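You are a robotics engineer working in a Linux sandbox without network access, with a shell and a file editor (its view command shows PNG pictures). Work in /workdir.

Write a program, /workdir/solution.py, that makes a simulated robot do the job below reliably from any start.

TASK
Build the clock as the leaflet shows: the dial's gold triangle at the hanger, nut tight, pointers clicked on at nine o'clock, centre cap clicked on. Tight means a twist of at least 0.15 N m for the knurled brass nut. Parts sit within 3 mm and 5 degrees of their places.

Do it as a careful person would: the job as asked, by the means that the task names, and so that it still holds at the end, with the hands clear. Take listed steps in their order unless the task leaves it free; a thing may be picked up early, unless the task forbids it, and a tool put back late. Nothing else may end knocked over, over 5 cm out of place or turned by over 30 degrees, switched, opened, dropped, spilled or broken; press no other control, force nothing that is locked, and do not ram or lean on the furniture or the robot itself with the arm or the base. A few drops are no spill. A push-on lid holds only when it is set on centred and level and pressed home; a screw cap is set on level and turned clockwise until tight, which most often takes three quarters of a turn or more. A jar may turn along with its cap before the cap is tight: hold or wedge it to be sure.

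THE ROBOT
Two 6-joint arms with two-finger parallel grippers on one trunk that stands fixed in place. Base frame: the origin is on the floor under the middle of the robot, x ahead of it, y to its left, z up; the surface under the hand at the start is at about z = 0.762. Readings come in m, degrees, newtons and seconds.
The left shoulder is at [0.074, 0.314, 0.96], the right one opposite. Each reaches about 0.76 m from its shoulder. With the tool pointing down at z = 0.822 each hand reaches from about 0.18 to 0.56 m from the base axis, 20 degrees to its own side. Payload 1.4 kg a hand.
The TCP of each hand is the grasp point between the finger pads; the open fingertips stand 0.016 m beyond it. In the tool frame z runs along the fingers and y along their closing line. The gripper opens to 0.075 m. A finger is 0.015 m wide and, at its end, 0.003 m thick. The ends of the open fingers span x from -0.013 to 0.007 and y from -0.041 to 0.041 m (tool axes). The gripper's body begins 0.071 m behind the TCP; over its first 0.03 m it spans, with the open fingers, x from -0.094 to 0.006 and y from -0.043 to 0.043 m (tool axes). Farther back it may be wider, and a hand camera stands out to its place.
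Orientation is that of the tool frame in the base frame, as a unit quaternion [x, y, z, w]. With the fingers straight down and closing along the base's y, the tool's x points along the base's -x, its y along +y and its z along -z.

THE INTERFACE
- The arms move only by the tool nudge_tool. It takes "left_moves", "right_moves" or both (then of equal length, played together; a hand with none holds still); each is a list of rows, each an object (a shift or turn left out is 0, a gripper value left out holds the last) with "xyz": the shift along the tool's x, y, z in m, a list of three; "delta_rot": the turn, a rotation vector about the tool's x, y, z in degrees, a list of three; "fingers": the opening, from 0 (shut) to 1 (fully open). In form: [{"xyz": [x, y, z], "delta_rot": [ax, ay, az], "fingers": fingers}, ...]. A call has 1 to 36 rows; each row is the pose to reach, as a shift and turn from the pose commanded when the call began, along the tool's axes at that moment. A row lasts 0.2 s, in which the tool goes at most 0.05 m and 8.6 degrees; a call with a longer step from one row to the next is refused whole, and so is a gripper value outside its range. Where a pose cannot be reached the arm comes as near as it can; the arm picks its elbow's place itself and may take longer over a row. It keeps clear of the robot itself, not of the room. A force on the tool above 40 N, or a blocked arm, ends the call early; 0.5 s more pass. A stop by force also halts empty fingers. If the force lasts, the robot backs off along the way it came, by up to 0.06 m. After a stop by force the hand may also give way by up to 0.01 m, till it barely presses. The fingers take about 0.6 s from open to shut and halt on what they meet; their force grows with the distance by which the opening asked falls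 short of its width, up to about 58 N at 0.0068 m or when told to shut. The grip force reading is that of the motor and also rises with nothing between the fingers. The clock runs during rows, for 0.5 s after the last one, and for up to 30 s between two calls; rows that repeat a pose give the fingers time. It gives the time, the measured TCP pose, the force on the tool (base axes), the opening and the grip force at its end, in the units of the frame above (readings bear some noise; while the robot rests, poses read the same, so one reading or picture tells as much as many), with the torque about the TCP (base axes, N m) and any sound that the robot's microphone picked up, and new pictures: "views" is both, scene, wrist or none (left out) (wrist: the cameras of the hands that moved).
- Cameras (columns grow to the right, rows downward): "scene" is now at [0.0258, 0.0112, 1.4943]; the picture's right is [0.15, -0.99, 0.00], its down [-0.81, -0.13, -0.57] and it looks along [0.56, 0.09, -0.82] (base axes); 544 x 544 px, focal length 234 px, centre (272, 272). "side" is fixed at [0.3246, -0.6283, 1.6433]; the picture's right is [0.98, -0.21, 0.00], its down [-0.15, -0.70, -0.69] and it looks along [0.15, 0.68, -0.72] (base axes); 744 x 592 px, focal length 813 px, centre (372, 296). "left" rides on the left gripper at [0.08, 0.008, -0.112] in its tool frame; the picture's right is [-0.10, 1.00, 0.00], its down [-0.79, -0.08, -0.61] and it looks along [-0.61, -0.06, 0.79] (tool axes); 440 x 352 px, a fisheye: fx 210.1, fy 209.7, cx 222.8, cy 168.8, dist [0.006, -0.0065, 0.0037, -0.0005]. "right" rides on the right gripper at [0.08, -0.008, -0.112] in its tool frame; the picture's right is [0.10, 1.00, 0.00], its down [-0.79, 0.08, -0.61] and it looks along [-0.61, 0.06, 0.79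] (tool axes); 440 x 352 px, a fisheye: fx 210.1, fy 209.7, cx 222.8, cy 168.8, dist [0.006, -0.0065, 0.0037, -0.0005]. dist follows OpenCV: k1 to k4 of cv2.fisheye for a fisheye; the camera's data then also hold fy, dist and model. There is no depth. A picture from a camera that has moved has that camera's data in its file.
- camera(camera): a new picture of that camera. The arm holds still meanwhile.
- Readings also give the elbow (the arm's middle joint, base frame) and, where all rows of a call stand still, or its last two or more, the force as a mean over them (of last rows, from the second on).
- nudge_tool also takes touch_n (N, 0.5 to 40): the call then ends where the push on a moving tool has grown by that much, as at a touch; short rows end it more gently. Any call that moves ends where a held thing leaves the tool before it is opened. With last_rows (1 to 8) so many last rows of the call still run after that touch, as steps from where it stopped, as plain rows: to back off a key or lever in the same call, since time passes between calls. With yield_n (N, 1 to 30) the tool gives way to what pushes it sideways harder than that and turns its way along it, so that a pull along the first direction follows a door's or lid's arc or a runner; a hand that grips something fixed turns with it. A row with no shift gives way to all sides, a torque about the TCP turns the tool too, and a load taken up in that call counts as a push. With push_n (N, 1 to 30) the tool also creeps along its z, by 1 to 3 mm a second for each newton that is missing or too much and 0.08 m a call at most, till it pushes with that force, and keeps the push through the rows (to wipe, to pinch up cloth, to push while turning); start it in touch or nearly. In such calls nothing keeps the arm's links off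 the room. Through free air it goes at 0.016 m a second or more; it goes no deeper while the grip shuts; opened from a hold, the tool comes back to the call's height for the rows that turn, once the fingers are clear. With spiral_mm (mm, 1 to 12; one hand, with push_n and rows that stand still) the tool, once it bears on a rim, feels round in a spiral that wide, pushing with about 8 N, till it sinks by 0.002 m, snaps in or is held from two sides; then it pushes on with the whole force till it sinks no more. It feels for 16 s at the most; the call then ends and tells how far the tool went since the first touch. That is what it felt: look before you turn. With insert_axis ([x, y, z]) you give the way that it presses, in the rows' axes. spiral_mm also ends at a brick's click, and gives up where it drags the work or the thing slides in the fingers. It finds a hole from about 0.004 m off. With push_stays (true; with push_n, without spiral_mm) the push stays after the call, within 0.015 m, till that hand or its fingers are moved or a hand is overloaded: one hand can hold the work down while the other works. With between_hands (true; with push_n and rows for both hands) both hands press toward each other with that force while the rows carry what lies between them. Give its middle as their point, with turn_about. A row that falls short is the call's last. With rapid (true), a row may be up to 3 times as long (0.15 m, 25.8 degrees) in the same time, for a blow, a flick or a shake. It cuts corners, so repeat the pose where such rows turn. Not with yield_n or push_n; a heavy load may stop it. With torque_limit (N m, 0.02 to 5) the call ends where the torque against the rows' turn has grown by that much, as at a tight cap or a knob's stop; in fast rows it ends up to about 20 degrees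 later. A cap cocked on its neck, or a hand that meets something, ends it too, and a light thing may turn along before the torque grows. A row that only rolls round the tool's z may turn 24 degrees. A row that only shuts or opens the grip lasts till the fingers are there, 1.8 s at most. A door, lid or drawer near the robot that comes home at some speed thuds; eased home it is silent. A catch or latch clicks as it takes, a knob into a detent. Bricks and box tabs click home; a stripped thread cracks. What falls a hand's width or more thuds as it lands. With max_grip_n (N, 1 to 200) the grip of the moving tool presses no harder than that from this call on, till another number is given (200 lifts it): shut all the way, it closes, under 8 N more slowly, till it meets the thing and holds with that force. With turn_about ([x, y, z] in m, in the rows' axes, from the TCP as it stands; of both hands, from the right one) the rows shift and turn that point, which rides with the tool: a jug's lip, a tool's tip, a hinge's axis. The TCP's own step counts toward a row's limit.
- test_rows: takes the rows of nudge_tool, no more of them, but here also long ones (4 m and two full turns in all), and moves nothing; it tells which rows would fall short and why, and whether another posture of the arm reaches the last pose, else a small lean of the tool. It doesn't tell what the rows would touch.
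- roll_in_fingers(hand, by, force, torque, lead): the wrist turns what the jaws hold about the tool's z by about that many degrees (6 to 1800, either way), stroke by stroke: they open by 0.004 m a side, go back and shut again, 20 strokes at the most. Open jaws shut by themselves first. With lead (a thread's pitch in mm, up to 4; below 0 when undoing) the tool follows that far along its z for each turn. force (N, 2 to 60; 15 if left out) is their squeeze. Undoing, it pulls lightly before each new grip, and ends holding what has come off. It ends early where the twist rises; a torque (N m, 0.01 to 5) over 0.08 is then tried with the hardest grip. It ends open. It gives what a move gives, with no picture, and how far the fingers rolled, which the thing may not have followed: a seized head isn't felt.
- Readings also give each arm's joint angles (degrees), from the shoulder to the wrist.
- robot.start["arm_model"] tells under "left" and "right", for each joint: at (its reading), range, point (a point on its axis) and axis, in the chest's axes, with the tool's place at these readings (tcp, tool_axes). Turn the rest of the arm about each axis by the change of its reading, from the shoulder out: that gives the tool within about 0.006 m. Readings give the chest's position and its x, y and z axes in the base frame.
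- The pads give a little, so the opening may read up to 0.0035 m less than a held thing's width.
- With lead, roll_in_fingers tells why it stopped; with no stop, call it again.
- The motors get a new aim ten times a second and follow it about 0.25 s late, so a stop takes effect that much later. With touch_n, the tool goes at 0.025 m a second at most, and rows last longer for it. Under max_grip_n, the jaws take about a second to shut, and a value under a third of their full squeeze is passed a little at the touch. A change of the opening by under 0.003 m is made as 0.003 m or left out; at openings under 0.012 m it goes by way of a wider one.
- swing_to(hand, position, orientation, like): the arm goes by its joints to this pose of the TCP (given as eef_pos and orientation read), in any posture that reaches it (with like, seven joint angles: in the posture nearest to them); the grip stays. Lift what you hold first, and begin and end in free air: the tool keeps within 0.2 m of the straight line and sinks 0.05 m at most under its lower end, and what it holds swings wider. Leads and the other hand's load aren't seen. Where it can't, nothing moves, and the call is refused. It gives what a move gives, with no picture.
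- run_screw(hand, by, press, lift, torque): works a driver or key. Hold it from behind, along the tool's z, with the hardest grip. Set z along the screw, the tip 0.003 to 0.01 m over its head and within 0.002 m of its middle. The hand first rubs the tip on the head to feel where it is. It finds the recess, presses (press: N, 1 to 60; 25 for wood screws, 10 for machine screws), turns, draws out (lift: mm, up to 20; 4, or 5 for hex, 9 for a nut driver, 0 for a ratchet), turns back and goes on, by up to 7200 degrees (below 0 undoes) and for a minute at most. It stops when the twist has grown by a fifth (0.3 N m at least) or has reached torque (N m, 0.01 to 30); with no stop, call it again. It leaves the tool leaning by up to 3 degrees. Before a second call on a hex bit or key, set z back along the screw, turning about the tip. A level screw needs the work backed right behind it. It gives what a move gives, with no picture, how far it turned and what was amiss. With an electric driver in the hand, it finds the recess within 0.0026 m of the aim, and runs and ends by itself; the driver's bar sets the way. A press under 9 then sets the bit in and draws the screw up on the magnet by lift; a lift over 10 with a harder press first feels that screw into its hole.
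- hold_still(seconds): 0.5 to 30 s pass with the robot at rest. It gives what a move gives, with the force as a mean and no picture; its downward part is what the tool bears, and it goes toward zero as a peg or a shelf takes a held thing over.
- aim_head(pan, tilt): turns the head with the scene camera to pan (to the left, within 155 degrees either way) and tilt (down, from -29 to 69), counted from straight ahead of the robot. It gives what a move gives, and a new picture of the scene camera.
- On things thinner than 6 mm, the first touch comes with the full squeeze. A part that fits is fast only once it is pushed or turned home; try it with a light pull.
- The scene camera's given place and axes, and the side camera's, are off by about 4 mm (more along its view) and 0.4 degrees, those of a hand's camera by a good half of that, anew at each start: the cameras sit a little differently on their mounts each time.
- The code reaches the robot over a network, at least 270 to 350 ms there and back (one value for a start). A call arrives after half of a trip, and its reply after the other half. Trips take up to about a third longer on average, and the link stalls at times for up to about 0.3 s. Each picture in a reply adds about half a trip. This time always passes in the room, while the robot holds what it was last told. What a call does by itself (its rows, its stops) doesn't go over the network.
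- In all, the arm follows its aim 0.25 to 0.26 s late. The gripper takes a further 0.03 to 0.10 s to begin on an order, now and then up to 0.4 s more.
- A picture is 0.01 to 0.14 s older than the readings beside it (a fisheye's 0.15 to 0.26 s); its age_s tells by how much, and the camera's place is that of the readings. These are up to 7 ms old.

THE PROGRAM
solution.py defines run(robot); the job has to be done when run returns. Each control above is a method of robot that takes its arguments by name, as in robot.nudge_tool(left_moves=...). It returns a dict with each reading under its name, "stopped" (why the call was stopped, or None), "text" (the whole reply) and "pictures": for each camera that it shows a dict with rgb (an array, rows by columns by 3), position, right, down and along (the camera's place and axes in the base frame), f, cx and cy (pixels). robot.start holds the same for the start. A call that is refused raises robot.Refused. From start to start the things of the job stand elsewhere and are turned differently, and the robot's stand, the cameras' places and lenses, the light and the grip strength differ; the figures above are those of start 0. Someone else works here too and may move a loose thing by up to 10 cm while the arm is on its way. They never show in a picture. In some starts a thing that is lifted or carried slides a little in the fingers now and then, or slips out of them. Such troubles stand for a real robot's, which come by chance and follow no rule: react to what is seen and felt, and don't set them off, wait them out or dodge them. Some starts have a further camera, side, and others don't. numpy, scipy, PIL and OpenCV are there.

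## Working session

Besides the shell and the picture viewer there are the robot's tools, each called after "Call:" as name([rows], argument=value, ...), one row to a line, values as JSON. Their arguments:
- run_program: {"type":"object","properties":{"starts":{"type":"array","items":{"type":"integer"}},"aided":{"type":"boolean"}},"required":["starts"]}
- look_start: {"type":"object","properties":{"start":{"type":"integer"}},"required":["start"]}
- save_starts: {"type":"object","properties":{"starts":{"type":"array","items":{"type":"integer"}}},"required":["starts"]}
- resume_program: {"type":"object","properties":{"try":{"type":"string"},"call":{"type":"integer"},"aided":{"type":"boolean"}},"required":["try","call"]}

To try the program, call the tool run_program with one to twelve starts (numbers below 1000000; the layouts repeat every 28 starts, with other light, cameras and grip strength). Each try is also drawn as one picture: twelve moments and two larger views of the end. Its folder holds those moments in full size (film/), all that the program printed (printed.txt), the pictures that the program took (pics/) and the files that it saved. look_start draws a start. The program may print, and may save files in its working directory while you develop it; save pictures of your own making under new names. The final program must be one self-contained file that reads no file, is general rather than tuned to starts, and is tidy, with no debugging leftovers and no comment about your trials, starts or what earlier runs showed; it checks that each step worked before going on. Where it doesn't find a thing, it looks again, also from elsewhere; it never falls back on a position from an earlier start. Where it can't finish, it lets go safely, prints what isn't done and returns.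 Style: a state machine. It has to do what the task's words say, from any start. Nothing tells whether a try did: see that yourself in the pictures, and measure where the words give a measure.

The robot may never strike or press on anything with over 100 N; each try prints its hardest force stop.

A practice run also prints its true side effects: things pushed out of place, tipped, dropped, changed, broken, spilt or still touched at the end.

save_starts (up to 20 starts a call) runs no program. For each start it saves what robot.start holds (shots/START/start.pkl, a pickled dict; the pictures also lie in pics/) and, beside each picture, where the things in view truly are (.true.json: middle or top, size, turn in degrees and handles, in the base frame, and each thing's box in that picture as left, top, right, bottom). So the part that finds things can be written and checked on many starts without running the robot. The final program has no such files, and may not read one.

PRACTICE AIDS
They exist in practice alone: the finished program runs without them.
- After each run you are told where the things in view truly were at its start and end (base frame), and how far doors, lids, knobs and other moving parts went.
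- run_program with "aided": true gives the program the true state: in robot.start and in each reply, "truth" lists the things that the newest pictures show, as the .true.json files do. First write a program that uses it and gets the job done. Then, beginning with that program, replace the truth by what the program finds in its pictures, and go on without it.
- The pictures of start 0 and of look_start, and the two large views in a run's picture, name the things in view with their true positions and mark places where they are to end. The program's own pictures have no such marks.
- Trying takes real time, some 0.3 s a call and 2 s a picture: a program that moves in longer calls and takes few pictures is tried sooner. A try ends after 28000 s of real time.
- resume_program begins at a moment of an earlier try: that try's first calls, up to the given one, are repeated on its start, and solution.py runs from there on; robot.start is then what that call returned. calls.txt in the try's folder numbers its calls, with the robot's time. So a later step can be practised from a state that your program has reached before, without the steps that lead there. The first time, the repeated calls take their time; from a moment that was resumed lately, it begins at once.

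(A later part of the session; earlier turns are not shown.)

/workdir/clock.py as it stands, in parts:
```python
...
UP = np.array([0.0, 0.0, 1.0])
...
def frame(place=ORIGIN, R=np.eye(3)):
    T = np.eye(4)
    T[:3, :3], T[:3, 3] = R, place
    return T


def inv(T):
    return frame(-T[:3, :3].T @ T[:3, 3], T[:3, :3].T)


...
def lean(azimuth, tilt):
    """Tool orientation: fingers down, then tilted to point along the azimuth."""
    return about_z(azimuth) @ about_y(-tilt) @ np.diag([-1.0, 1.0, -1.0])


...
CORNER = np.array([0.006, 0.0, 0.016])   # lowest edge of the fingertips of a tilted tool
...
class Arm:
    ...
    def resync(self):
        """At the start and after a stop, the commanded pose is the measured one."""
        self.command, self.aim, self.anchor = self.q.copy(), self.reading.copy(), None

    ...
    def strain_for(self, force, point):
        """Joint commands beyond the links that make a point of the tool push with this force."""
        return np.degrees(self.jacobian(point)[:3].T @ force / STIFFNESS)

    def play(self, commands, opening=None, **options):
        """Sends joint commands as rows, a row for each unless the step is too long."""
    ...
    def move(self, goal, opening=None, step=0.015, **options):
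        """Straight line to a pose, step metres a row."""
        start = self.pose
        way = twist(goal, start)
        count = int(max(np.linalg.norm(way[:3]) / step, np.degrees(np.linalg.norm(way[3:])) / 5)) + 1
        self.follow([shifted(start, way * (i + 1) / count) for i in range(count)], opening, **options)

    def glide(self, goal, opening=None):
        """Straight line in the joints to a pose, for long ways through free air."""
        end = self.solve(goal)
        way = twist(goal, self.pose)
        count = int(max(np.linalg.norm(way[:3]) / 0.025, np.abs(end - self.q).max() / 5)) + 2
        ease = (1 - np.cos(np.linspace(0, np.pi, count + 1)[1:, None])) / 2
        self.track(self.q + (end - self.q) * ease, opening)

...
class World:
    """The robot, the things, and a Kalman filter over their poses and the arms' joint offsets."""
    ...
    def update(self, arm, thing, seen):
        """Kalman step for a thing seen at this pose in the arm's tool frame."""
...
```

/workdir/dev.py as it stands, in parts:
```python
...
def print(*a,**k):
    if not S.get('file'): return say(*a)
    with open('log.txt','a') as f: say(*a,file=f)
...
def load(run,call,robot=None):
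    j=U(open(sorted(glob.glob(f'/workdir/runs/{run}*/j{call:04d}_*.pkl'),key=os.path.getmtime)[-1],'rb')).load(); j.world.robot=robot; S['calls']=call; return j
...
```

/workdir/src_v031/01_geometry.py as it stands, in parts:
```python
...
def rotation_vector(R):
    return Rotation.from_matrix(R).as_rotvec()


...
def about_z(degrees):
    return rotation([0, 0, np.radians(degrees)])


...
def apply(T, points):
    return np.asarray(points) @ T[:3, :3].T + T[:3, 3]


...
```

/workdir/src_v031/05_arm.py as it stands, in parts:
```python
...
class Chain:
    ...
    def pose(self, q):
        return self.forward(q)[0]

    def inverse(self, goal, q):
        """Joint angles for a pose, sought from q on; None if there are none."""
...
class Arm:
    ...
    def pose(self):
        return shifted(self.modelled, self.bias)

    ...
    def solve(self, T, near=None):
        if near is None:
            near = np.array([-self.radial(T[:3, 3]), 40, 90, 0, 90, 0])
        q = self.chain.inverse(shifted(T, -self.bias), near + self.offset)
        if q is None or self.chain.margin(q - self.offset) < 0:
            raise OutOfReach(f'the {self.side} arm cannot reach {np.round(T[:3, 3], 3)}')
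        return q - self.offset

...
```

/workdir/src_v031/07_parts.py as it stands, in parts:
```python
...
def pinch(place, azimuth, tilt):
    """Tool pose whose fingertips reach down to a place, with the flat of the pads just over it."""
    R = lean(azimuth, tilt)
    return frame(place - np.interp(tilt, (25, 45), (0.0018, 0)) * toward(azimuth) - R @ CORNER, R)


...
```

```bash
cd /workdir && awk '/== fetch_cap/{p=1} p' runs/031_start4/log.txt | grep -v pulse | cut -c1-170 | head -90
```

```text
== fetch_cap call 1013 pics 370 t 1656.2 real 2888
   plan left [ 34.7  36.  -43.9 -26.3]
   plan right [36.  36.  22.1 37.9]
   plan right [36.  36.  22.1 37.9]
   sight 1016 r point 0.98 n115 jump [ 0.3 -2.3  1.4  0.5  0.   0.9]
   plan right [36.  36.  22.1 37.9]
   sight 1018 r point 1.00 n209 jump [ 1.1  2.2 -0.9 -0.  -0.3 -0.4]
      shown 1.00
   sight 1020 r point 0.99 n246 jump [ 0.1 -0.7  0.2 -0.1 -0.   0.1]
      shown 1.00
   sight 1022 r point 0.98 n277 jump [-0.5  0.3 -0.4  0.   0.1 -0. ]
      shown 0.97
   servo 7 err [ 1.8 -0.9 -1.5] -> [0.3 0.  0.3] J3 111
   measure 1040 cap 0.65 n20 d [ 0.1 -0.1  0.1  1.3 -2.4  0.1] at [ -30.9 -189.5  -34.9] hd -8.3 sl 2.4
      T s centre cap [ 493. -128.  790.] yaw -99.0 tilt 0 [0.785, 0.796]
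== thread_cap call 1040 pics 383 t 1691.2 real 2927
   sight 1043 r clock 0.85 n266 jump [-0.5  1.3 -0.1 -0.3  0.2  0.1]
      dial -1.2 tri 0.0 0.86 dots 11 11 | T d -91.0 0 [530.  60. 825.] n -117.0 0 [530.  60. 833.] w -82.0 0 [530.  60. 829.] m -90.0 0 [565.  61. 831.]
   measure 1043 cap 0.95 n19 d [ 0.1 -0.1  0.3 -0.2 -1.  -0.1] at [-1.3 -0.  76.1] hd 7.7 sl 3.1
      T s centre cap [528.  61. 899.] yaw -83.0 tilt 0 [0.894, 0.904]
   sight 1045 r clock 0.81 n290 jump [ 0.2  0.1 -0.5 -0.1 -0.2  0. ]
      dial -1.1 tri 0.0 0.87 dots 10 10 | T d -91.0 0 [530.  60. 825.] n -117.0 0 [530.  60. 833.] w -82.0 0 [530.  60. 829.] m -90.0 0 [565.  61. 831.]
   sight 1047 r clock 0.80 n299 jump [ 0.1 -0.8  0.   0.1  0.2 -0.3]
      dial -1.1 tri 0.0 0.86 dots 10 10 | T d -91.0 0 [530.  60. 825.] n -117.0 0 [530.  60. 833.] w -82.0 0 [530.  60. 829.] m -90.0 0 [565.  61. 831.]
   measure 1047 cap 1.00 n20 d [-0.   0.  -0.   1.8 -3.6  0. ] at [ 0.2  1.2 53.9] hd 7.7 sl 7.7
      T s centre cap [530.  62. 877.] yaw -83.0 tilt 0 [0.872, 0.882]
   measure 1047 SHAFT 0.64 n11 d [ 0.8 -0.9 -0.   0.   0.  -0. ] at [ 0.8 -0.9 -0. ] hd -0.0 sl 0.0
   sink aim [0. 0.] end [ 0.   0.1 38.8] touches 0
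      T s centre cap [530.  61. 862.] yaw -83.0 tilt 1 [0.856, 0.867]
   lowered cap 14 [-0.1  0.1 38.8] hd 7.6 q [36.9 54.7 52.7 38.3 89.8  3.7] right open 11.5
== press_cap call 1075 pics 400 t 1733.0 real 3027
      press 1076 F [-0.1 -0.1  4.7] strain [-0.1  2.4  1.5  3.6 -0.1  0. ] open 11.5
      press 1077 F [ 0.5  0.  10.5] strain [-0.1  4.4  2.6  6.5 -0.2  0. ] open 11.5
      press 1078 F [-0.8 -0.5 13.3] strain [-0.   5.9  3.5  7.5 -0.1  0.1] open 11.5
      press 1079 F [-0.7 -0.8 15.3] strain [-0.1  6.9  3.8  6.8 -0.2  0.1] open 11.5
      press 1080 F [-5.6 -3.4 19. ] strain [-0.1  7.8  4.2  5.3 -0.3  0.2] open 11.5
      press 1081 F [-3.5 -2.7 20.6] strain [-0.   8.9  4.1  5.2 -0.2  0.1] open 11.5
      press 1082 F [-9.3 -7.5 24.7] strain [-0.   9.4  4.6  2.2 -0.2  0. ] open 11.5
   STOP 1083 stopped in row 3 (right hand): the arm was blocked (hand on something outside); the commanded pose is now the measured one
   + 1083 stopped in row 3 (right hand) the arm was blocked (hand on something outside); the commanded pose is now the measured one
      press 1083 F [-2.3 -0.8  7.3] strain [0. 0. 0. 0. 0. 0.] open 11.5
      press 1084 F [-0.4 -1.3  4. ] strain [-0.  -0.5  0.   0.5 -0.1 -0.1] open 11.5
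cap: it does not click
== recover_cap call 1084 pics 400 t 1747.7 real 3083
== thread_cap call 1086 pics 400 t 1750.9 real 3093
   sight 1089 r clock 0.76 n295 jump [ 0.6  0.4  0.2  0.1 -0.1  0.3]
      dial -1.1 tri 0.0 0.85 dots 10 10 | T d -91.0 0 [531.  60. 825.] n -117.0 0 [530.  60. 833.] w -82.0 0 [530.  60. 829.] m -90.0 0 [565.  60. 831.]
   measure 1089 cap 0.26 n19 d [-0.6  0.7 -0.3 -0.3 -0.4  0. ] at [-0.8 -0.7 55.4] hd 7.7 sl 6.4
      T s centre cap [529.  59. 882.] yaw -76.0 tilt 2 [0.877, 0.888]
   sight 1091 r clock 0.84 n304 jump [-1.3 -0.5 -1.1 -0.1  0.2 -0.1]
      dial -1.1 tri 0.0 0.84 dots 10 10 | T d -91.0 0 [531.  60. 825.] n -117.0 0 [530.  60. 833.] w -82.0 0 [530.  60. 829.] m -90.0 0 [565.  60. 831.]
   sight 1093 r clock 0.84 n312 jump [ 1.5 -1.3  1.1  0.1 -0.1 -0.2]
      dial -1.1 tri 0.0 0.84 dots 10 10 | T d -91.0 0 [531.  60. 825.] n -117.0 0 [530.  60. 833.] w -82.0 0 [530.  60. 829.] m -90.0 0 [565.  60. 831.]
   measure 1093 cap 0.93 n14 d [-0.1  0.1  3.4  0.8  0.6  0.1] at [-0.7 -1.4 48.4] hd 7.5 sl 7.1
      T s centre cap [529.  59. 872.] yaw -77.0 tilt 1 [0.866, 0.877]
   measure 1093 SHAFT 0.64 n11 d [ 1.  -1.1 -0.   0.   0.  -0. ] at [ 1.  -1.1 -0. ] hd -0.0 sl 0.0
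   sink aim [0. 0.] end [ 0.9  0.8 38.4] touches 0
      T s centre cap [530.  60. 862.] yaw -76.0 tilt 1 [0.856, 0.867]
   lowered cap 2 [ 0.2  1.2 38.4] hd 7.6 q [37.  54.8 53.3 37.3 90.   3.8] right open 11.5
== press_cap call 1097 pics 405 t 1763.1 real 3117
      press 1098 F [-0.7 -0.9  7. ] strain [-0.2  2.3  1.5  3.6 -0.1 -0. ] open 11.5
      press 1099 F [-1.4  0.5 11.5] strain [-0.1  4.4  2.7  6.6 -0.2  0.1] open 11.5
      press 1100 F [-1.1 -0.7 15.1] strain [-0.1  5.9  3.5  7.7 -0.2  0.1] open 11.5
      press 1101 F [-1.7 -0.8 18.2] strain [-0.1  7.   3.8  7.  -0.2  0.1] open 11.5
      press 1102 F [-4.6 -3.1 21.3] strain [-0.1  7.9  4.1  5.7 -0.2  0.1] open 11.5
      press 1103 F [-5.7 -5.2 25.3] strain [-0.1  8.9  3.9  3.5 -0.3  0.1] open 11.5
   STOP 1104 stopped in row 3 (right hand): the arm was blocked (hand on something outside); the commanded pose is now the measured one
   + 1104 stopped in row 3 (right hand) the arm was blocked (hand on something outside); the commanded pose is now the measured one
      press 1104 F [-3.3 -1.6  7.3] strain [0. 0. 0. 0. 0. 0.] open 11.5
   STOP 1105 stopped in row 6 (right hand): the arm was blocked (hand on something outside); the commanded pose is now the measured one
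   + 1105 stopped in row 6 (right hand) the arm was blocked (hand on something outside); the commanded pose is now the measured one
      press 1105 F [-2.6 -1.7  6. ] strain [0. 0. 0. 0. 0. 0.] open 11.5
      press 1106 F [-4.2 -2.   0.3] strain [-0.   0.6 -1.3  1.3 -0.  -0.1] open 11.5
cap: it does not click
== recover_cap call 1106 pics 405 t 1778.1 real 3172
== thread_cap call 1108 pics 405 t 1781.2 real 3182
   sight 1110 r clock 0.67 n283 jump [ 1.1 -1.6 -0.4  0.1  0.2  0.2]
      dial -1.1 tri 0.0 0.84 dots 11 11 | T d -91.0 0 [531.  60. 825.] n -117.0 0 [530.  61. 833.] w -82.0 0 [530.  60. 829.] m -90.0 0 [565.  61. 831.]
   measure 1110 cap 1.00 n16 d [ 0.2 -0.2  0.2 -1.8  0.7  0.2] at [-0.6 -0.9 70.1] hd 8.2 sl 5.0
      T s centre cap [529.  59. 893.] yaw -76.0 tilt 1 [0.888, 0.899]
   sight 1112 r clock 0.73 n317 jump [ 0.   1.3  1.4  0.2 -0.3 -0.2]
      dial -1.1 tri 0.0 0.83 dots 10 10 | T d -91.0 0 [531.  60. 825.] n -117.0 0 [530.  61. 833.] w -82.0 0 [530.  60. 829.] m -90.0 0 [565.  61. 831.]
   sight 1114 r clock 0.73 n311 jump [-0.5 -0.9 -0.9 -0.2  0.1  0.1]
      dial -1.1 tri 0.0 0.83 dots 10 10 | T d -91.0 0 [531.  60. 825.] n -117.0 0 [530.  61. 833.] w -82.0 0 [530.  60. 829.] m -90.0 0 [565.  61. 831.]
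   measure 1114 cap 0.94 n16 d [-0.2  0.3  0.1  0.4 -1.1  0. ] at [-1. -1. 46.] hd 8.0 sl 6.5
      T s centre cap [529.  59. 869.] yaw -76.0 tilt 1 [0.864, 0.874]
   measure 1114 SHAFT 0.38 n8 d [ 0.1 -0.1 -0.   0.  -0.  -0. ] at [ 0.1 -0.1 -0. ] hd -0.0 sl 0.0
   sink aim [0. 0.] end [ 0.5  0.9 38.8] touches 0
      T s centre cap [530.  60. 862.] yaw -76.0 tilt 1 [0.857, 0.867]
   lowered cap 11 [-0.2  1.  38.8] hd 8.1 q [37.  55.  52.9 37.9 90.1  3.5] right open 11.5
```

```bash
cd /workdir && for s in 4 16 20; do echo "--- $s"; awk '/== press_(hour|minute)/{p=1} /== release|== recover/{p=0} p' runs/031_start$s/log.txt | cut -c1-110; done; for s in 4 5 6 7 10 19 9 12; do echo $s $(grep -o "grip [0-9.]*" runs/031_start$s/log.txt | sort | uniq -c | sort -k3 -n | tail -2); done; ls runs/031_start4/ | grep -E "d10(47|93)|d1114"; python3 mont.py 3 1.6 330,230,570,470 runs/031_start4/d1047_m_cap.jpg runs/031_start4/d1093_m_cap.jpg runs/031_start4/d1114_m_cap.jpg; cat mont.py
```

```text
--- 4
== press_hour call 932 pics 341 t 1541.2 real 2676
      press 933 F [-0.4  0.1  4.2] strain [ 0.1  2.4  1.4  3.3  0.4 -0. ] open 14.8
      press 934 F [-0.5 -0.4  8.3] strain [0.1 4.3 2.6 5.9 0.7 0. ] open 14.8
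      press 935 F [-2.5 -0.8 12.8] strain [0.1 5.9 3.7 7.7 0.9 0.1] open 14.8
      press 936 F [-3.4 -0.8 15.5] strain [0.  6.8 4.1 6.8 1.  0. ] open 14.8
      press 937 F [-2.  -1.9 18.6] strain [ 0.1  7.8  4.4  5.5  1.2 -0.1] open 14.8
   HEARD 938 snap
      press 938 F [-6.2 -4.9 22.9] strain [ 0.1  8.5  4.9  3.1  1.5 -0.3] open 14.8
      press 939 F [-2.  -1.6 -1.8] strain [-0.  -0.2  0.1  0.2 -0.  -0.1] open 14.8
== press_minute call 1001 pics 369 t 1636.1 real 2847
      press 1002 F [0.4 1.2 6.6] strain [-0.1  2.5  1.3  3.6 -0.1 -0. ] open 14.4
      press 1003 F [ 0.6  0.3 11.1] strain [-0.   4.5  2.4  6.5 -0.2 -0. ] open 14.4
      press 1004 F [-0.9  0.6 13.5] strain [-0.1  6.   3.4  8.5 -0.2  0.1] open 14.4
   HEARD 1005 snap
      press 1005 F [-1.8 -1.5 16. ] strain [-0.1  6.8  3.7  6.6 -0.2  0.1] open 14.4
      press 1006 F [-0.2 -0.7  0. ] strain [-0.1 -0.1 -0.1  0.2 -0.1 -0.1] open 14.4
--- 16
== press_hour call 805 pics 316 t 1203.2 real 2257
      press 806 F [1.6 2.2 2.3] strain [ 0.   2.7  1.2  4.8  0.3 -0. ] open 14.8
      press 807 F [-0.2  0.4 13.2] strain [-0.1  5.   2.   9.   0.4  0.1] open 14.6
   STOP 808 stopped in row 3 (right hand): the arm was blocked; the commanded pose is now the measured one
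   + 808 stopped in row 3 (right hand) the arm was blocked; the commanded pose is now the measured one
      press 808 F [ 0.  -1.5  4. ] strain [0. 0. 0. 0. 0. 0.] open 14.8
   STOP 809 stopped in row 5 (right hand): the arm was blocked; the commanded pose is now the measured one
   + 809 stopped in row 5 (right hand) the arm was blocked; the commanded pose is now the measured one
      press 809 F [-1.1 -0.7  3.7] strain [0. 0. 0. 0. 0. 0.] open 14.8
      press 810 F [-5.3 -4.7 19.3] strain [-0.2  8.5  3.2  6.8  0.8 -0.1] open 14.6
      press 811 F [-7.4 -6.3 21.8] strain [-0.2  9.5  3.9  7.2  0.9 -0.1] open 14.6
   STOP 812 stopped in row 3 (right hand): the arm was blocked; the commanded pose is now the measured one
   HEARD 812 snap
   + 812 stopped in row 3 (right hand) the arm was blocked; the commanded pose is now the measured one
      press 812 F [-2.2 -0.3  5.6] strain [0. 0. 0. 0. 0. 0.] open 14.6
      press 813 F [-1.9 -1.5  2.6] strain [-0.1 -0.3  0.   0.5  0.  -0. ] open 14.8
--- 20
4 1 grip 53.1 1 grip 53.3
5 1 grip 43.9 1 grip 44.0
6 2 grip 50.2 1 grip 50.3
7 1 grip 46.2 1 grip 56.9
10 1 grip 44.2 1 grip 44.3
19 1 grip 42.0 1 grip 42.2
9 1 grip 49.7 1 grip 49.9
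12 1 grip 51.4 1 grip 51.5
d1047_clock.jpg
d1047_m_SHAFT.jpg
d1047_m_cap.jpg
d1093_clock.jpg
d1093_m_SHAFT.jpg
d1093_m_cap.jpg
d1114_clock.jpg
d1114_m_SHAFT.jpg
d1114_m_cap.jpg
import sys
from PIL import Image, ImageDraw
def mont(files,out,cols=4,scale=1.0,crop=None):
    ims=[]
    for f in files:
        im=Image.open(f).convert('RGB') if isinstance(f,str) else Image.fromarray(f)
        if crop: im=im.crop(crop)
        if scale!=1: im=im.resize((int(im.width*scale),int(im.height*scale)),Image.BICUBIC)
        if isinstance(f,str): ImageDraw.Draw(im).text((2,2),'/'.join(f.split('/')[-3::2]),fill=(255,255,0))
        ims.append(im)
    w=max(i.width for i in ims);h=max(i.height for i in ims)
    W=Image.new('RGB',(w*min(cols,len(ims)),h*((len(ims)+cols-1)//cols)))
    for i,m in enumerate(ims): W.paste(m,((i%cols)*w,(i//cols)*h))
    W.save(out)
if __name__=='__main__':
    crop=None if sys.argv[3]=='-' else tuple(map(int,sys.argv[3].split(',')))
    mont(sys.argv[4:],'v/m.png',int(sys.argv[1]),float(sys.argv[2]),crop)
```

View /workdir/v/m.png

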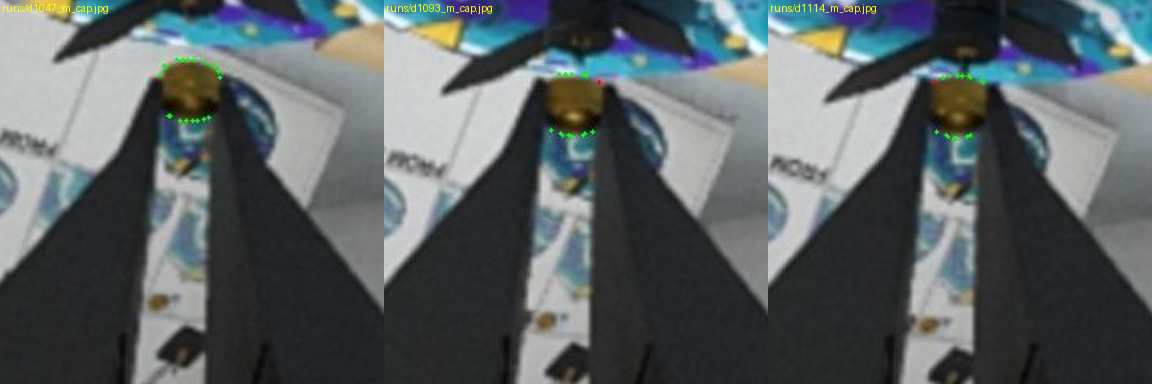

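```bash
cd /workdir
awk '/== fetch_minute/{p=1} p' runs/031_start16/log.txt | cut -c1-150 | head -75
```

```text
== fetch_minute call 820 pics 317 t 1228.9 real 2319
   plan left [ 31.1  42.  -35.  -25.7]
   plan right [30.4 44.  32.1 41.4]
   plan left [ 31.1  42.  -35.  -25.7]
   sight 824 l point 0.96 n191 jump [-0.3  2.6 -7.7  0.5 -0.1  0.2]
   plan left [ 31.1  42.  -34.9 -25.7]
   sight 826 l point 0.96 n308 jump [ 1.2  0.8 -0.6 -0.  -0.1  0.1]
      shown 1.00
   sight 828 l point 0.97 n363 jump [ 0.2  0.4 -0.2  0.   0.1 -0.1]
      shown 1.00
   sight 830 l point 0.94 n381 jump [-0.3  0.5 -0.3  0.1  0.1 -0.1]
      shown 0.95
      pulse 832 want [-3. -3. -3.] got [ -7.4   3.4 -24.2] kick [ 98 387 295 160 219 172] 0.94
      pulse 834 want [-3. -3.  3.] got [-2.1  3.2 -0.8] kick [ 98 397 295 160 219 175] 0.93
      pulse 836 want [-3. -3.  3.] got [-0.4  2.3 -0.5] kick [ 98 419 295 160 219 222] 0.93
      pulse 838 want [-3. -3.  3.] got [-0.1  0.1  0.4] kick [ 98 430 295 160 219 280] 0.91
      pulse 840 want [-2.9 -3.   3. ] got [7.  4.9 8.2] kick [ 98 424 295 160 219 348] 0.81
      pulse 842 want [-3.  -3.  -0.9] got [1.8 7.6 3. ] kick [ 98 414 295 160 219 370] 0.82
      pulse 844 want [-3. -3. -3.] got [ 0.2  4.7 -6.5] kick [ 98 414 295 160 201 396] 0.82
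      pulse 846 want [-3.  -3.   2.3] got [ 0.1  1.1 -0. ] kick [ 98 434 295 160 201 396] 0.83
      pulse 848 want [-3.  -3.   2.3] got [-1.6  6.5 -1.5] kick [ 98 455 295 160 201 396] 0.86
      pulse 850 want [-3. -3.  3.] got [-5.   4.5 -0.9] kick [ 98 460 295 160 201 330] 0.85
      pulse 852 want [-3. -3.  3.] got [-2.8  4.3  0.8] kick [ 98 462 295 160 201 306] 0.84
      pulse 854 want [-2.6 -3.   3. ] got [2.2 2.8 5. ] kick [ 98 459 295 160 201 368] 0.86
      pulse 856 want [-3.  -3.  -0.8] got [4.1 2.8 9.6] kick [ 98 431 295 160 201 396] 0.82
      pulse 858 want [-3. -3. -3.] got [-3.4  5.3 -7.7] kick [ 98 431 295 160 185 385] 0.82
      pulse 860 want [-3.  -3.  -2.6] got [ -6.7   6.4 -12.5] kick [ 98 431 295 160 156 336] 0.83
      pulse 862 want [ 0.6 -3.   3. ] got [6.  2.9 6.5] kick [ 98 423 295 160 156 336] 0.81
      pulse 864 want [-3. -3.  3.] got [-2.7  4.2  1.6] kick [ 98 424 295 160 156 314] 0.81
      pulse 866 want [-2.2 -3.   1.4] got [-1.   2.5  1.5] kick [ 98 422 295 160 156 313] 0.81
      pulse 868 want [-1.1 -3. ] got [5.3 2.9 6.9] kick [ 98 422 295 160 156 330] 0.80
      pulse 870 want [-3. -3. -3.] got [-1.3  7.1 -6. ] kick [ 98 422 295 160 143 365] 0.81
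      pulse 872 want [-3.  -3.  -0.5] got [-0.2  3.8  3.6] kick [ 98 410 295 160 143 370] 0.80
      pulse 874 want [-3. -3. -3.] got [ 1.   4.5 -3.1] kick [ 98 410 295 160 136 396] 0.80
      pulse 876 want [-3. -3. -1.] got [-7.4  0.9  2.2] kick [ 98 410 295 160 136 259] 0.65
      pulse 878 want [ 0.9 -3.  -3. ] got [ 2.3  1.2 -2.3] kick [ 98 410 267 160 135 259] 0.68
      pulse 880 want [-0.9 -3.  -0.9] got [ 7.4 -0.5 13.5] kick [ 98 410 267 160 144 271] 0.66
   servo 25 err [-13.2  -3.6 -18. ] -> [ -8.6 -93.  -14.7] J3 33
minute pointer: the left hand does not settle in its place
== recover_minute call 880 pics 346 t 1304.7 real 2408
   + 883 left hand out of reach, approached as far as the arm can row 1 (row 1: the arm is stretched; short by 0.019 m and 2.0 degrees)
minute pointer: the left arm fell short of its way
== recover_minute call 884 pics 346 t 1310.0 real 2412
   found pointer board [ 550.  -164.   748.5] -9
== fetch_minute call 891 pics 347 t 1327.0 real 2426
   plan left [ 25.1  40.  -35.  -25.7]
   plan right [24.3 42.  32.1 41.3]
   plan left [ 25.1  40.  -35.  -25.7]
   sight 893 l point 0.81 n134 jump [12.6  6.6 -2.3 -1.6 -0.7 -1.7]
   plan left [ 23.9  42.  -28.6 -20.7]
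   sight 895 l point 0.85 n357 jump [-4.2 -7.9 -5.2  1.3 -1.6  1.7]
      shown 0.10
   sight 897 l point 0.84 n374 jump [-0.5 -0.  -0.3 -0.2  0.1 -0.2]
      shown 0.13
   sight 899 l point 0.84 n382 jump [0.7 0.1 0.9 0.1 0.  0.3]
      shown 0.08
minute pointer: it does not show on the pointer board
== recover_minute call 899 pics 351 t 1344.9 real 2442
   found pointer board [ 550.  -164.   748.5] -9
== fetch_minute call 906 pics 352 t 1363.2 real 2456
   plan left [ 30.1  44.  -35.  -25.7]
   plan right [30.3 44.  32.1 41.3]
   plan right [30.3 44.  32.1 41.3]
   sight 908 r point 0.80 n211 jump [ 3.3  0.5 -2.7 -0.3 -1.3  0.1]
   plan right [30.  44.  32.5 41.3]
   sight 910 r point 0.74 n286 jump [ 3.4  3.6  2.8 -0.2  0.3  0.1]
      shown 0.37
   sight 912 r point 0.64 n344 jump [-1.1  2.3  3.  -0.4  0.6 -0.7]
      shown 0.56
   sight 914 r point 0.59 n350 jump [-1.3  0.7  0.7  0.   0.4 -0.1]
      shown 0.34
      pulse 916 want [ 1.6 -0.  -3. ] got [-16.4  -9.1 -12.5] kick [133 339 176 137 338 269] 0.74
      pulse 918 want [3. 3. 3.] got [-3.4 -3.3  3.9] kick [133 315 189 160 338 269] 0.81
      pulse 920 want [3. 3. 3.] got [-1.6 -1.   4.9] kick [133 288 201 160 338 269] 0.82
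      pulse 922 want [3. 3.] got [-2.4  1.2 -1.1] kick [133 288 237 160 338 269] 0.83
```

```bash
cd /workdir && cat > t29.py <<'E'
import dev,glob
from dev import *
for run,call in (('031_start16',805),('031_start16',820),('031_start19',804)):
    j=dev.load(run,call); a=j.world.left
    D=inv(a.aim)@a.reading
    print(run,call,'cmd-q',a.command-a.q,'D',D[:3,3]*1e3,np.degrees(rotation_vector(D[:3,:3])))
    T=pinch(np.array([.49,-.17,.76]),-35,42); q=a.solve(T); A=a.chain.pose(q); q2=a.chain.inverse(A@D,q)
    print('  q',q,'dq',q2-q,'shift',(apply(A@D,CORNER)-apply(A,CORNER))@about_z(-35)*1e3)
E
python3 t29.py; awk '/== fetch_cap/{p=1} p' runs/031_start19/log.txt | grep -v "pulse\|shown\|dial -\|dial [0-9]" | cut -c1-130 | head -70
```

```text
031_start16 805 cmd-q [ 0.   0.5 -1.   0.7 -0.3 -1.3] D [ 1.6 -1.   2.3] [-0.4 -0.1 -1.3]
  q [50.4 67.9 53.8 17.4 99.8 12.1] dq [ 0.1  0.5 -0.2 -0.2  0.5  1.4] shift [ 0.3 -1.1 -2.7]
031_start16 820 cmd-q [ 0.   0.5 -1.   0.8 -0.4 -1.3] D [ 1.6 -0.6  2.2] [-0.5 -0.1 -1.4]
  q [50.4 67.9 53.8 17.4 99.8 12.1] dq [ 0.1  0.4 -0.2 -0.1  0.6  1.5] shift [ 0.3 -0.7 -2.7]
031_start19 804 cmd-q [ 0.3  1.8 -2.4  1.  -0.4 -1.1] D [ 6.6 -2.6  2.9] [-0.5 -0.1 -1.4]
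  q [ 49.5  68.2  52.7  17.8 100.6  12.4] dq [ 0.4  0.   1.5 -1.4  0.8  1.7] shift [-2.8 -2.7 -6.6]
== fetch_cap call 817 pics 311 t 1284.3 real 2390
   plan left [ 39.   30.  -44.5 -22.5]
   plan right [33.  42.  25.4 40.9]
   plan left [ 39.   30.  -44.5 -22.5]
   sight 821 l point 0.97 n160 jump [-2.3 -0.5 -5.   0.5 -0.4  0.5]
   plan left [ 39.   30.  -44.4 -22.4]
   sight 823 l point 0.97 n270 jump [ 2.6  0.9 -0.2 -0.   0.2 -0.1]
   sight 825 l point 0.99 n261 jump [ 0.5  0.2 -0.2  0.  -0.   0. ]
   sight 827 l point 0.99 n233 jump [ 0.   0.3 -0.1  0.   0.1 -0. ]
   servo 25 err [-2.2 -4.6 -3.3] -> [ 0.3 -9.4  0.2] J3 59
cap: the left hand does not settle in its place
== recover_cap call 877 pics 340 t 1361.2 real 2467
   found pointer board [ 535.  -173.   748.5] 12
== fetch_cap call 885 pics 341 t 1381.1 real 2484
   plan left [ 45.   32.  -44.6 -22.5]
   plan right [39.  44.  24.7 40.8]
   plan left [ 45.   32.  -44.6 -22.5]
   sight 887 l point 0.99 n100 jump [-3.6 -8.2  2.7  0.2 -0.4  2. ]
   plan left [ 45.7  30.  -43.6 -22.5]
   sight 889 l point 0.95 n249 jump [ 1.4 -0.4 -1.1 -0.4  0.  -0.7]
   sight 891 l point 0.96 n224 jump [1.  2.7 0.3 0.1 0.4 0.3]
   sight 893 l point 0.97 n232 jump [ 1.5  0.3 -0.7  0.1 -0.2  0.1]
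   servo 25 err [-3.2 -4.  -6.8] -> [-1.1 -4.2  0.3] J3 59
cap: the left hand does not settle in its place
== recover_cap call 943 pics 370 t 1450.4 real 2557
   found pointer board [ 535.  -173.   748.5] 11
== fetch_cap call 951 pics 371 t 1470.3 real 2572
   plan left [ 32.   30.  -44.5 -22.5]
   plan right [27.  40.  24.8 40.8]
   plan left [ 32.   30.  -44.5 -22.5]
   sight 953 l point 0.99 n124 jump [-2.7 -9.4  0.8  0.2 -0.4  0.7]
   plan left [ 33.   28.  -43.7 -22.5]
   sight 955 l point 0.97 n226 jump [-0.6  0.2 -0.4 -0.3  0.  -0.5]
   sight 957 l point 0.97 n237 jump [ 3.3  2.1 -0.2 -0.1  0.3  0.2]
   sight 959 l point 0.97 n221 jump [0.2 0.2 0.1 0.  0.1 0. ]
   servo 25 err [-2.2 -4.2 -5.8] -> [-0.5 -5.3 -0.4] J3 54
cap: the left hand does not settle in its place
== recover_cap call 1009 pics 400 t 1536.1 real 2641
   found pointer board [ 535.  -173.   748.5] 11
== fetch_cap call 1016 pics 401 t 1554.3 real 2655
   plan left [ 39.   30.  -44.5 -22.5]
   plan right [33.  42.  24.8 40.8]
   plan left [ 39.   30.  -44.5 -22.5]
   sight 1018 l point 0.98 n111 jump [-3.5 -9.8  0.6  0.2 -0.3  0.8]
   plan left [ 39.   30.  -43.6 -22.5]
   sight 1020 l point 0.96 n218 jump [ 0.1  0.9  0.  -0.1  0.1 -0.7]
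   sight 1022 l point 0.99 n229 jump [ 4.2  1.9 -0.3 -0.1  0.1  0.4]
   sight 1024 l point 0.96 n232 jump [ 0.2  0.  -0.4  0.1 -0.  -0.2]
   servo 25 err [-4.6 -2.4 -8.2] -> [-0.2 -3.2  0.1] J3 61
cap: the left hand does not settle in its place
== recover_cap call 1074 pics 430 t 1621.1 real 2727
   found pointer board [ 535.  -173.   748.5] 11
== fetch_cap call 1082 pics 431 t 1640.6 real 2742
   plan left [ 45.   32.  -44.5 -22.5]
   plan right [39.  44.  24.8 40.8]
   plan left [ 45.   32.  -44.5 -22.5]
   sight 1084 l point 0.96 n97 jump [-3.4 -8.6  2.2  0.2 -0.3  1. ]
   plan left [ 46.   30.  -43.7 -22.6]
   sight 1086 l point 0.97 n224 jump [-0.  -0.4 -1.2 -0.3 -0.1 -0.9]
   sight 1088 l point 0.98 n226 jump [ 3.3  2.6 -0.3  0.   0.3  0.5]
   sight 1090 l point 0.97 n228 jump [-0.2 -0.2 -0.  -0.1  0.1 -0.2]
   servo 14 err [-2.  -3.9 -5. ] -> [-0.  -0.1 -0.5] J3 58
   measure 1122 cap 1.00 n20 d [ 0.2  0.2  0.3 -1.9 -0.5  0.1] at [ -56.  -194.4  -58. ] hd 12.5 sl 1.8
      T s centre cap [472. -86. 766.] yaw -109.0 tilt 3 [0.76, 0.772]
== thread_cap call 1122 pics 451 t 1691.6 real 2799
   sight 1125 l clock 0.82 n300 jump [ 0.6 -1.9  4.3 -0.6  0.   0.5]
   measure 1125 cap 0.60 n15 d [ 0.1  0.3  0.4 -0.4 -0.2  0.1] at [-4.7  0.6 66.6] hd 34.0 sl 2.4
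      T s centre cap [525. 110. 889.] yaw -88.0 tilt 0 [0.884, 0.894]
   sight 1127 l clock 0.83 n307 jump [ 0.1  1.2 -0.8  0.3 -0.   0.1]
   sight 1129 l clock 0.82 n314 jump [ 0.4 -0.3  1.1 -0.1 -0.1  0.1]
```

```bash
cd /workdir && sed -i 's/D=inv(a.aim)@a.reading/D=a.reading@inv(a.aim)/; s/A@D/D@A/g' t29.py && python3 t29.py; grep -n "^ *8[0-9][0-9] " runs/031_start16/calls.txt | sed -n 1,40p | cut -c1-60 | paste - - - -
```

```text
031_start16 805 cmd-q [ 0.   0.5 -1.   0.7 -0.3 -1.3] D [ 9.2  0.8 -5.7] [ 0.4 -0.   1.3]
  q [50.4 67.9 53.8 17.4 99.8 12.1] dq [-1.1  2.3 -3.2  1.2  0.3 -0.1] shift [ 6.8 12.4 -6.6]
031_start16 820 cmd-q [ 0.   0.5 -1.   0.8 -0.4 -1.3] D [10.1  2.8 -6.5] [ 0.5 -0.   1.4]
  q [50.4 67.9 53.8 17.4 99.8 12.1] dq [-1.3  2.5 -3.3  1.2  0.4 -0.1] shift [ 7.  14.2 -7.8]
031_start19 804 cmd-q [ 0.3  1.8 -2.4  1.  -0.4 -1.1] D [ 5.2  0.3 -7. ] [ 0.5 -0.   1.4]
  q [ 49.5  68.2  52.7  17.8 100.6  12.4] dq [-0.8  1.9 -2.2  0.6  0.7  0.3] shift [ 3.9 10.  -8.2]
800:800 1199.6 s camera	801:801 1201.3 s nudge_tool	802:802 1201.6 s camera	803:803 1203.2 s nudge_tool
804:804 1203.5 s camera	805:805 1204.0 s camera	806:806 1205.9 s nudge_tool	807:807 1207.3 s nudge_tool
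808:808 1209.2 s nudge_tool	809:809 1211.5 s nudge_tool	810:810 1213.5 s nudge_tool	811:811 1215.0 s nudge_tool
812:812 1216.3 s nudge_tool	813:813 1217.7 s nudge_tool	814:814 1218.9 s nudge_tool	815:815 1220.8 s nudge_tool
816:816 1223.4 s nudge_tool	817:817 1225.2 s nudge_tool	818:818 1227.7 s nudge_tool	819:819 1228.9 s nudge_tool
820:820 1229.2 s camera	821:821 1231.9 s nudge_tool	822:822 1238.5 s nudge_tool	823:823 1246.5 s nudge_tool
824:824 1246.8 s camera	825:825 1249.5 s nudge_tool	826:826 1249.8 s camera	827:827 1252.1 s nudge_tool
828:828 1252.4 s camera	829:829 1255.2 s nudge_tool	830:830 1255.5 s camera	831:831 1257.3 s nudge_tool
832:832 1257.6 s camera	833:833 1259.3 s nudge_tool	834:834 1259.6 s camera	835:835 1261.2 s nudge_tool
836:836 1261.5 s camera	837:837 1263.1 s nudge_tool	838:838 1263.4 s camera	839:839 1265.0 s nudge_tool
```

```bash
cd /workdir && cp solution.py sol_dev031.py && cat > solution.py <<'E'
import sys
sys.path.insert(0,'/workdir')
from clock import *
np.set_printoptions(precision=1,suppress=True,linewidth=190)
def run(robot):
    w=World(robot); L,R=w.arms
    last={}
    old=w.call
    def call(c,**k):
        r=old(c,**k); last.update(r); return r
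    w.call=call
    def show(t): print(t,'LF',last['left_force'],'LT',last['left_ft_torque'],'Lq',L.q,'RF',last['right_force'],'Rstrain',R.command-R.q,last['stopped'])
    def wind():
        L.play([L.q+np.array([.8,3,0,2,2,2])]*3); L.play([L.command]*2); show('wound')
    wind()
    R.glide(frame([0.40,-0.45,0.80],lean(-10,30)),0); show('glide')
    R.move(frame([0.40,-0.45,0.765],lean(-10,30)),step=0.004); show('low')
    at=R.link
    for f in (5,10,14,17,20,23,26,30):
        try: R.play([at+R.strain_for(-f*UP,CORNER)]*3)
        except Stopped as e: show('STOP %d'%f); break
        show('f %d'%f)
    w.call('hold_still',seconds=1); show('after')
    R.move(frame([0.40,-0.45,0.85],lean(-10,30)),step=0.01); show('up')
    L.resync(); wind()
    w.call('swing_to',hand='right',position=last['right_eef_pos'],orientation=last['right_orientation'],like=last['right_joint angles']); show('swing')
    w.call('hold_still',seconds=1); show('after')
E
```

```text
(no output)
```

Call:
run_program(starts=[0], aided=true)

```text
start 0: the program ran to its end; ended at 33 s after 18 calls; force stops 0; side effects: none; picture: runs/032_start0/film.png
truly, at the start (base frame, m): black rubber spacer middle [0.555, 0.325, 0.759], turned -104.0 degrees; poured clock dial middle [0.547, 0.461, 0.797], turned -34.0 degrees; brass washer middle [0.463, 0.348, 0.758], turned -104.0 degrees; knurled brass nut middle [0.583, -0.049, 0.761], turned -92.0 degrees; short hour pointer middle [0.579, -0.172, 0.76], turned -92.0 degrees; long minute pointer middle [0.491, -0.152, 0.76], turned -92.0 degrees; brass centre cap middle [0.488, -0.046, 0.762], turned -92.0 degrees; gold bottle lid middle [0.293, -0.501, 0.778], turned to 0.0 degrees (shut 0.0, open 150.0); gold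 bottle cap middle [0.293, -0.511, 0.778], turned 2.0 degrees; berry bottle lid middle [0.193, -0.505, 0.778], turned to 0.0 degrees (shut 0.0, open 150.0); berry bottle cap middle [0.194, -0.515, 0.778], turned 6.0 degrees; gold paint bottle middle [0.295, -0.555, 0.778], turned 2.0 degrees; copper jar cap middle [0.14, -0.514, 0.787], turned 2.0 degrees; berry paint bottle middle [0.199, -0.558, 0.778], turned 6.0 degrees; copper paint jar middle [0.142, -0.558, 0.787], turned 2.0 degrees; gold stir stick middle [0.261, -0.669, 0.831], turned -83.0 degrees
truly, at the end (base frame, m): black rubber spacer middle [0.555, 0.325, 0.759], turned -104.0 degrees; poured clock dial middle [0.547, 0.461, 0.797], turned -34.0 degrees; brass washer middle [0.463, 0.348, 0.758], turned -104.0 degrees; knurled brass nut middle [0.583, -0.049, 0.761], turned -92.0 degrees; short hour pointer middle [0.579, -0.172, 0.76], turned -92.0 degrees; long minute pointer middle [0.491, -0.152, 0.76], turned -92.0 degrees; brass centre cap middle [0.488, -0.046, 0.762], turned -92.0 degrees; gold bottle lid middle [0.293, -0.501, 0.778], turned to 0.0 degrees (shut 0.0, open 150.0); gold bottle cap middle [0.293, -0.511, 0.778], turned 2.0 degrees; gold paint bottle middle [0.295, -0.555, 0.778], turned 2.0 degrees; clean stir stick middle [0.577, -0.393, 0.839], turned -69.0 degrees; stick pot middle [0.6, -0.385, 0.804], turned 0.0 degrees; clean stir stick middle [0.604, -0.361, 0.839], turned 171.0 degrees; measuring jug middle [0.415, -0.653, 0.822], turned -137.0 degrees; clean stir stick middle [0.619, -0.401, 0.839], turned 48.0 degrees; white stir stick middle [0.397, -0.676, 0.825], turned -13.0 degrees
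truly, parts that move: gold bottle lid turns from 0 (shut) to 150 (open) degrees: 0 at the start, 0 to 0 on the way, 0 at the end; berry bottle lid turns from 0 (shut) to 150 (open) degrees: 0 at the start, 0 to 0 on the way, 0 at the end
wound LF [-0.4, 0.3, 0.3] LT [0.01, -0.05, 0.05] Lq [-44.5   5.3  92.4  84.3  92.2 -43.1] RF [0.0, -0.8, -0.6] Rstrain [-0.  -0.   0.  -0.1  0.   0. ] None
glide LF [-0.9, -0.1, 0.5] LT [0.02, -0.02, -0.03] Lq [-44.5   5.3  92.4  84.4  92.2 -43.1] RF [-0.2, 0.4, 1.0] Rstrain [-0.5  1.2  0.9 -1.4 -1.1  0.7] None
low LF [-0.9, 0.7, 0.3] LT [0.02, -0.07, -0.04] Lq [-44.5   5.3  92.4  84.4  92.2 -43.1] RF [-7.2, 2.3, 20.7] Rstrain [-0.2  4.6  1.6 -5.6 -0.4 -0.7] None
f 5 LF [0.0, 0.0, -0.2] LT [0.0, -0.05, -0.03] Lq [-44.5   5.4  92.4  84.4  92.2 -43.1] RF [-0.8, 1.0, 9.1] Rstrain [-0.   1.4  0.8  2.1  0.3  0.1] None
f 10 LF [-1.1, 0.0, -0.2] LT [-0.01, -0.06, -0.03] Lq [-44.5   5.4  92.5  84.4  92.2 -43.1] RF [1.1, 0.0, 9.6] Rstrain [-0.   2.6  1.7  4.4  0.5  0.1] None
f 14 LF [-0.3, 0.5, -0.7] LT [0.04, -0.05, -0.02] Lq [-44.5   5.4  92.5  84.4  92.2 -43.1] RF [1.1, -0.4, 11.9] Rstrain [0.1 3.5 2.3 6.  0.7 0.1] None
f 17 LF [-0.5, 0.0, -0.1] LT [-0.01, -0.04, -0.04] Lq [-44.5   5.4  92.5  84.4  92.2 -43.1] RF [1.4, -1.7, 14.3] Rstrain [0.1 4.1 2.9 7.1 0.9 0.1] None
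f 20 LF [-0.6, -0.9, -0.6] LT [-0.02, -0.04, -0.02] Lq [-44.4   5.4  92.5  84.4  92.2 -43.1] RF [1.1, -0.5, 18.8] Rstrain [-0.   4.8  3.1  8.5  0.9  0.2] None
f 23 LF [-1.3, 0.0, 0.0] LT [0.0, -0.06, -0.06] Lq [-44.4   5.4  92.5  84.4  92.2 -43.1] RF [0.5, -0.1, 20.6] Rstrain [0.1 5.4 3.5 9.6 1.  0.2] None
f 26 LF [-0.3, 0.0, 0.8] LT [-0.02, -0.04, -0.04] Lq [-44.4   5.4  92.5  84.4  92.3 -43.1] RF [-0.5, -0.4, 22.1] Rstrain [-0.   6.   3.9 10.8  1.1  0.2] None
f 30 LF [-0.9, 0.6, 0.3] LT [0.0, -0.04, 0.0] Lq [-44.4   5.4  92.5  84.4  92.3 -43.1] RF [2.3, -0.3, 23.3] Rstrain [ 0.1  6.4  4.6 12.3  1.3  0.2] None
after LF [0.1, -0.5, 0.0] LT [-0.04, -0.01, 0.01] Lq [-44.4   5.4  92.5  84.4  92.3 -43.1] RF [2.0, -0.2, 24.9] Rstrain [ 0.1  6.4  4.5 12.4  1.3  0.2] None
up LF [-0.7, 0.1, -0.1] LT [-0.02, -0.07, -0.04] Lq [-44.4   5.4  92.5  84.5  92.3 -43.1] RF [0.0, -0.8, -1.3] Rstrain [ 0.3 -1.7 -0.9  1.   0.5  0.8] None
wound LF [-1.1, -0.5, -0.1] LT [-0.01, -0.05, -0.01] Lq [-43.8   8.3  92.4  86.2  94.1 -41. ] RF [0.4, -0.8, -0.9] Rstrain [ 0.3 -1.7 -0.8  1.   0.5  0.8] None
swing LF [-0.8, -0.6, -0.7] LT [-0.03, -0.04, -0.04] Lq [-43.8   8.3  92.4  86.2  94.2 -41. ] RF [0.4, 0.5, 0.1] Rstrain [ 0.3 -1.8 -0.9  1.1  0.5  0.9] None
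after LF [0.9, 0.1, 0.3] LT [-0.01, -0.05, -0.04] Lq [-43.8   8.3  92.4  86.2  94.2 -41. ] RF [0.4, 0.2, -0.5] Rstrain [ 0.3 -1.8 -0.9  1.1  0.5  0.9] None
```

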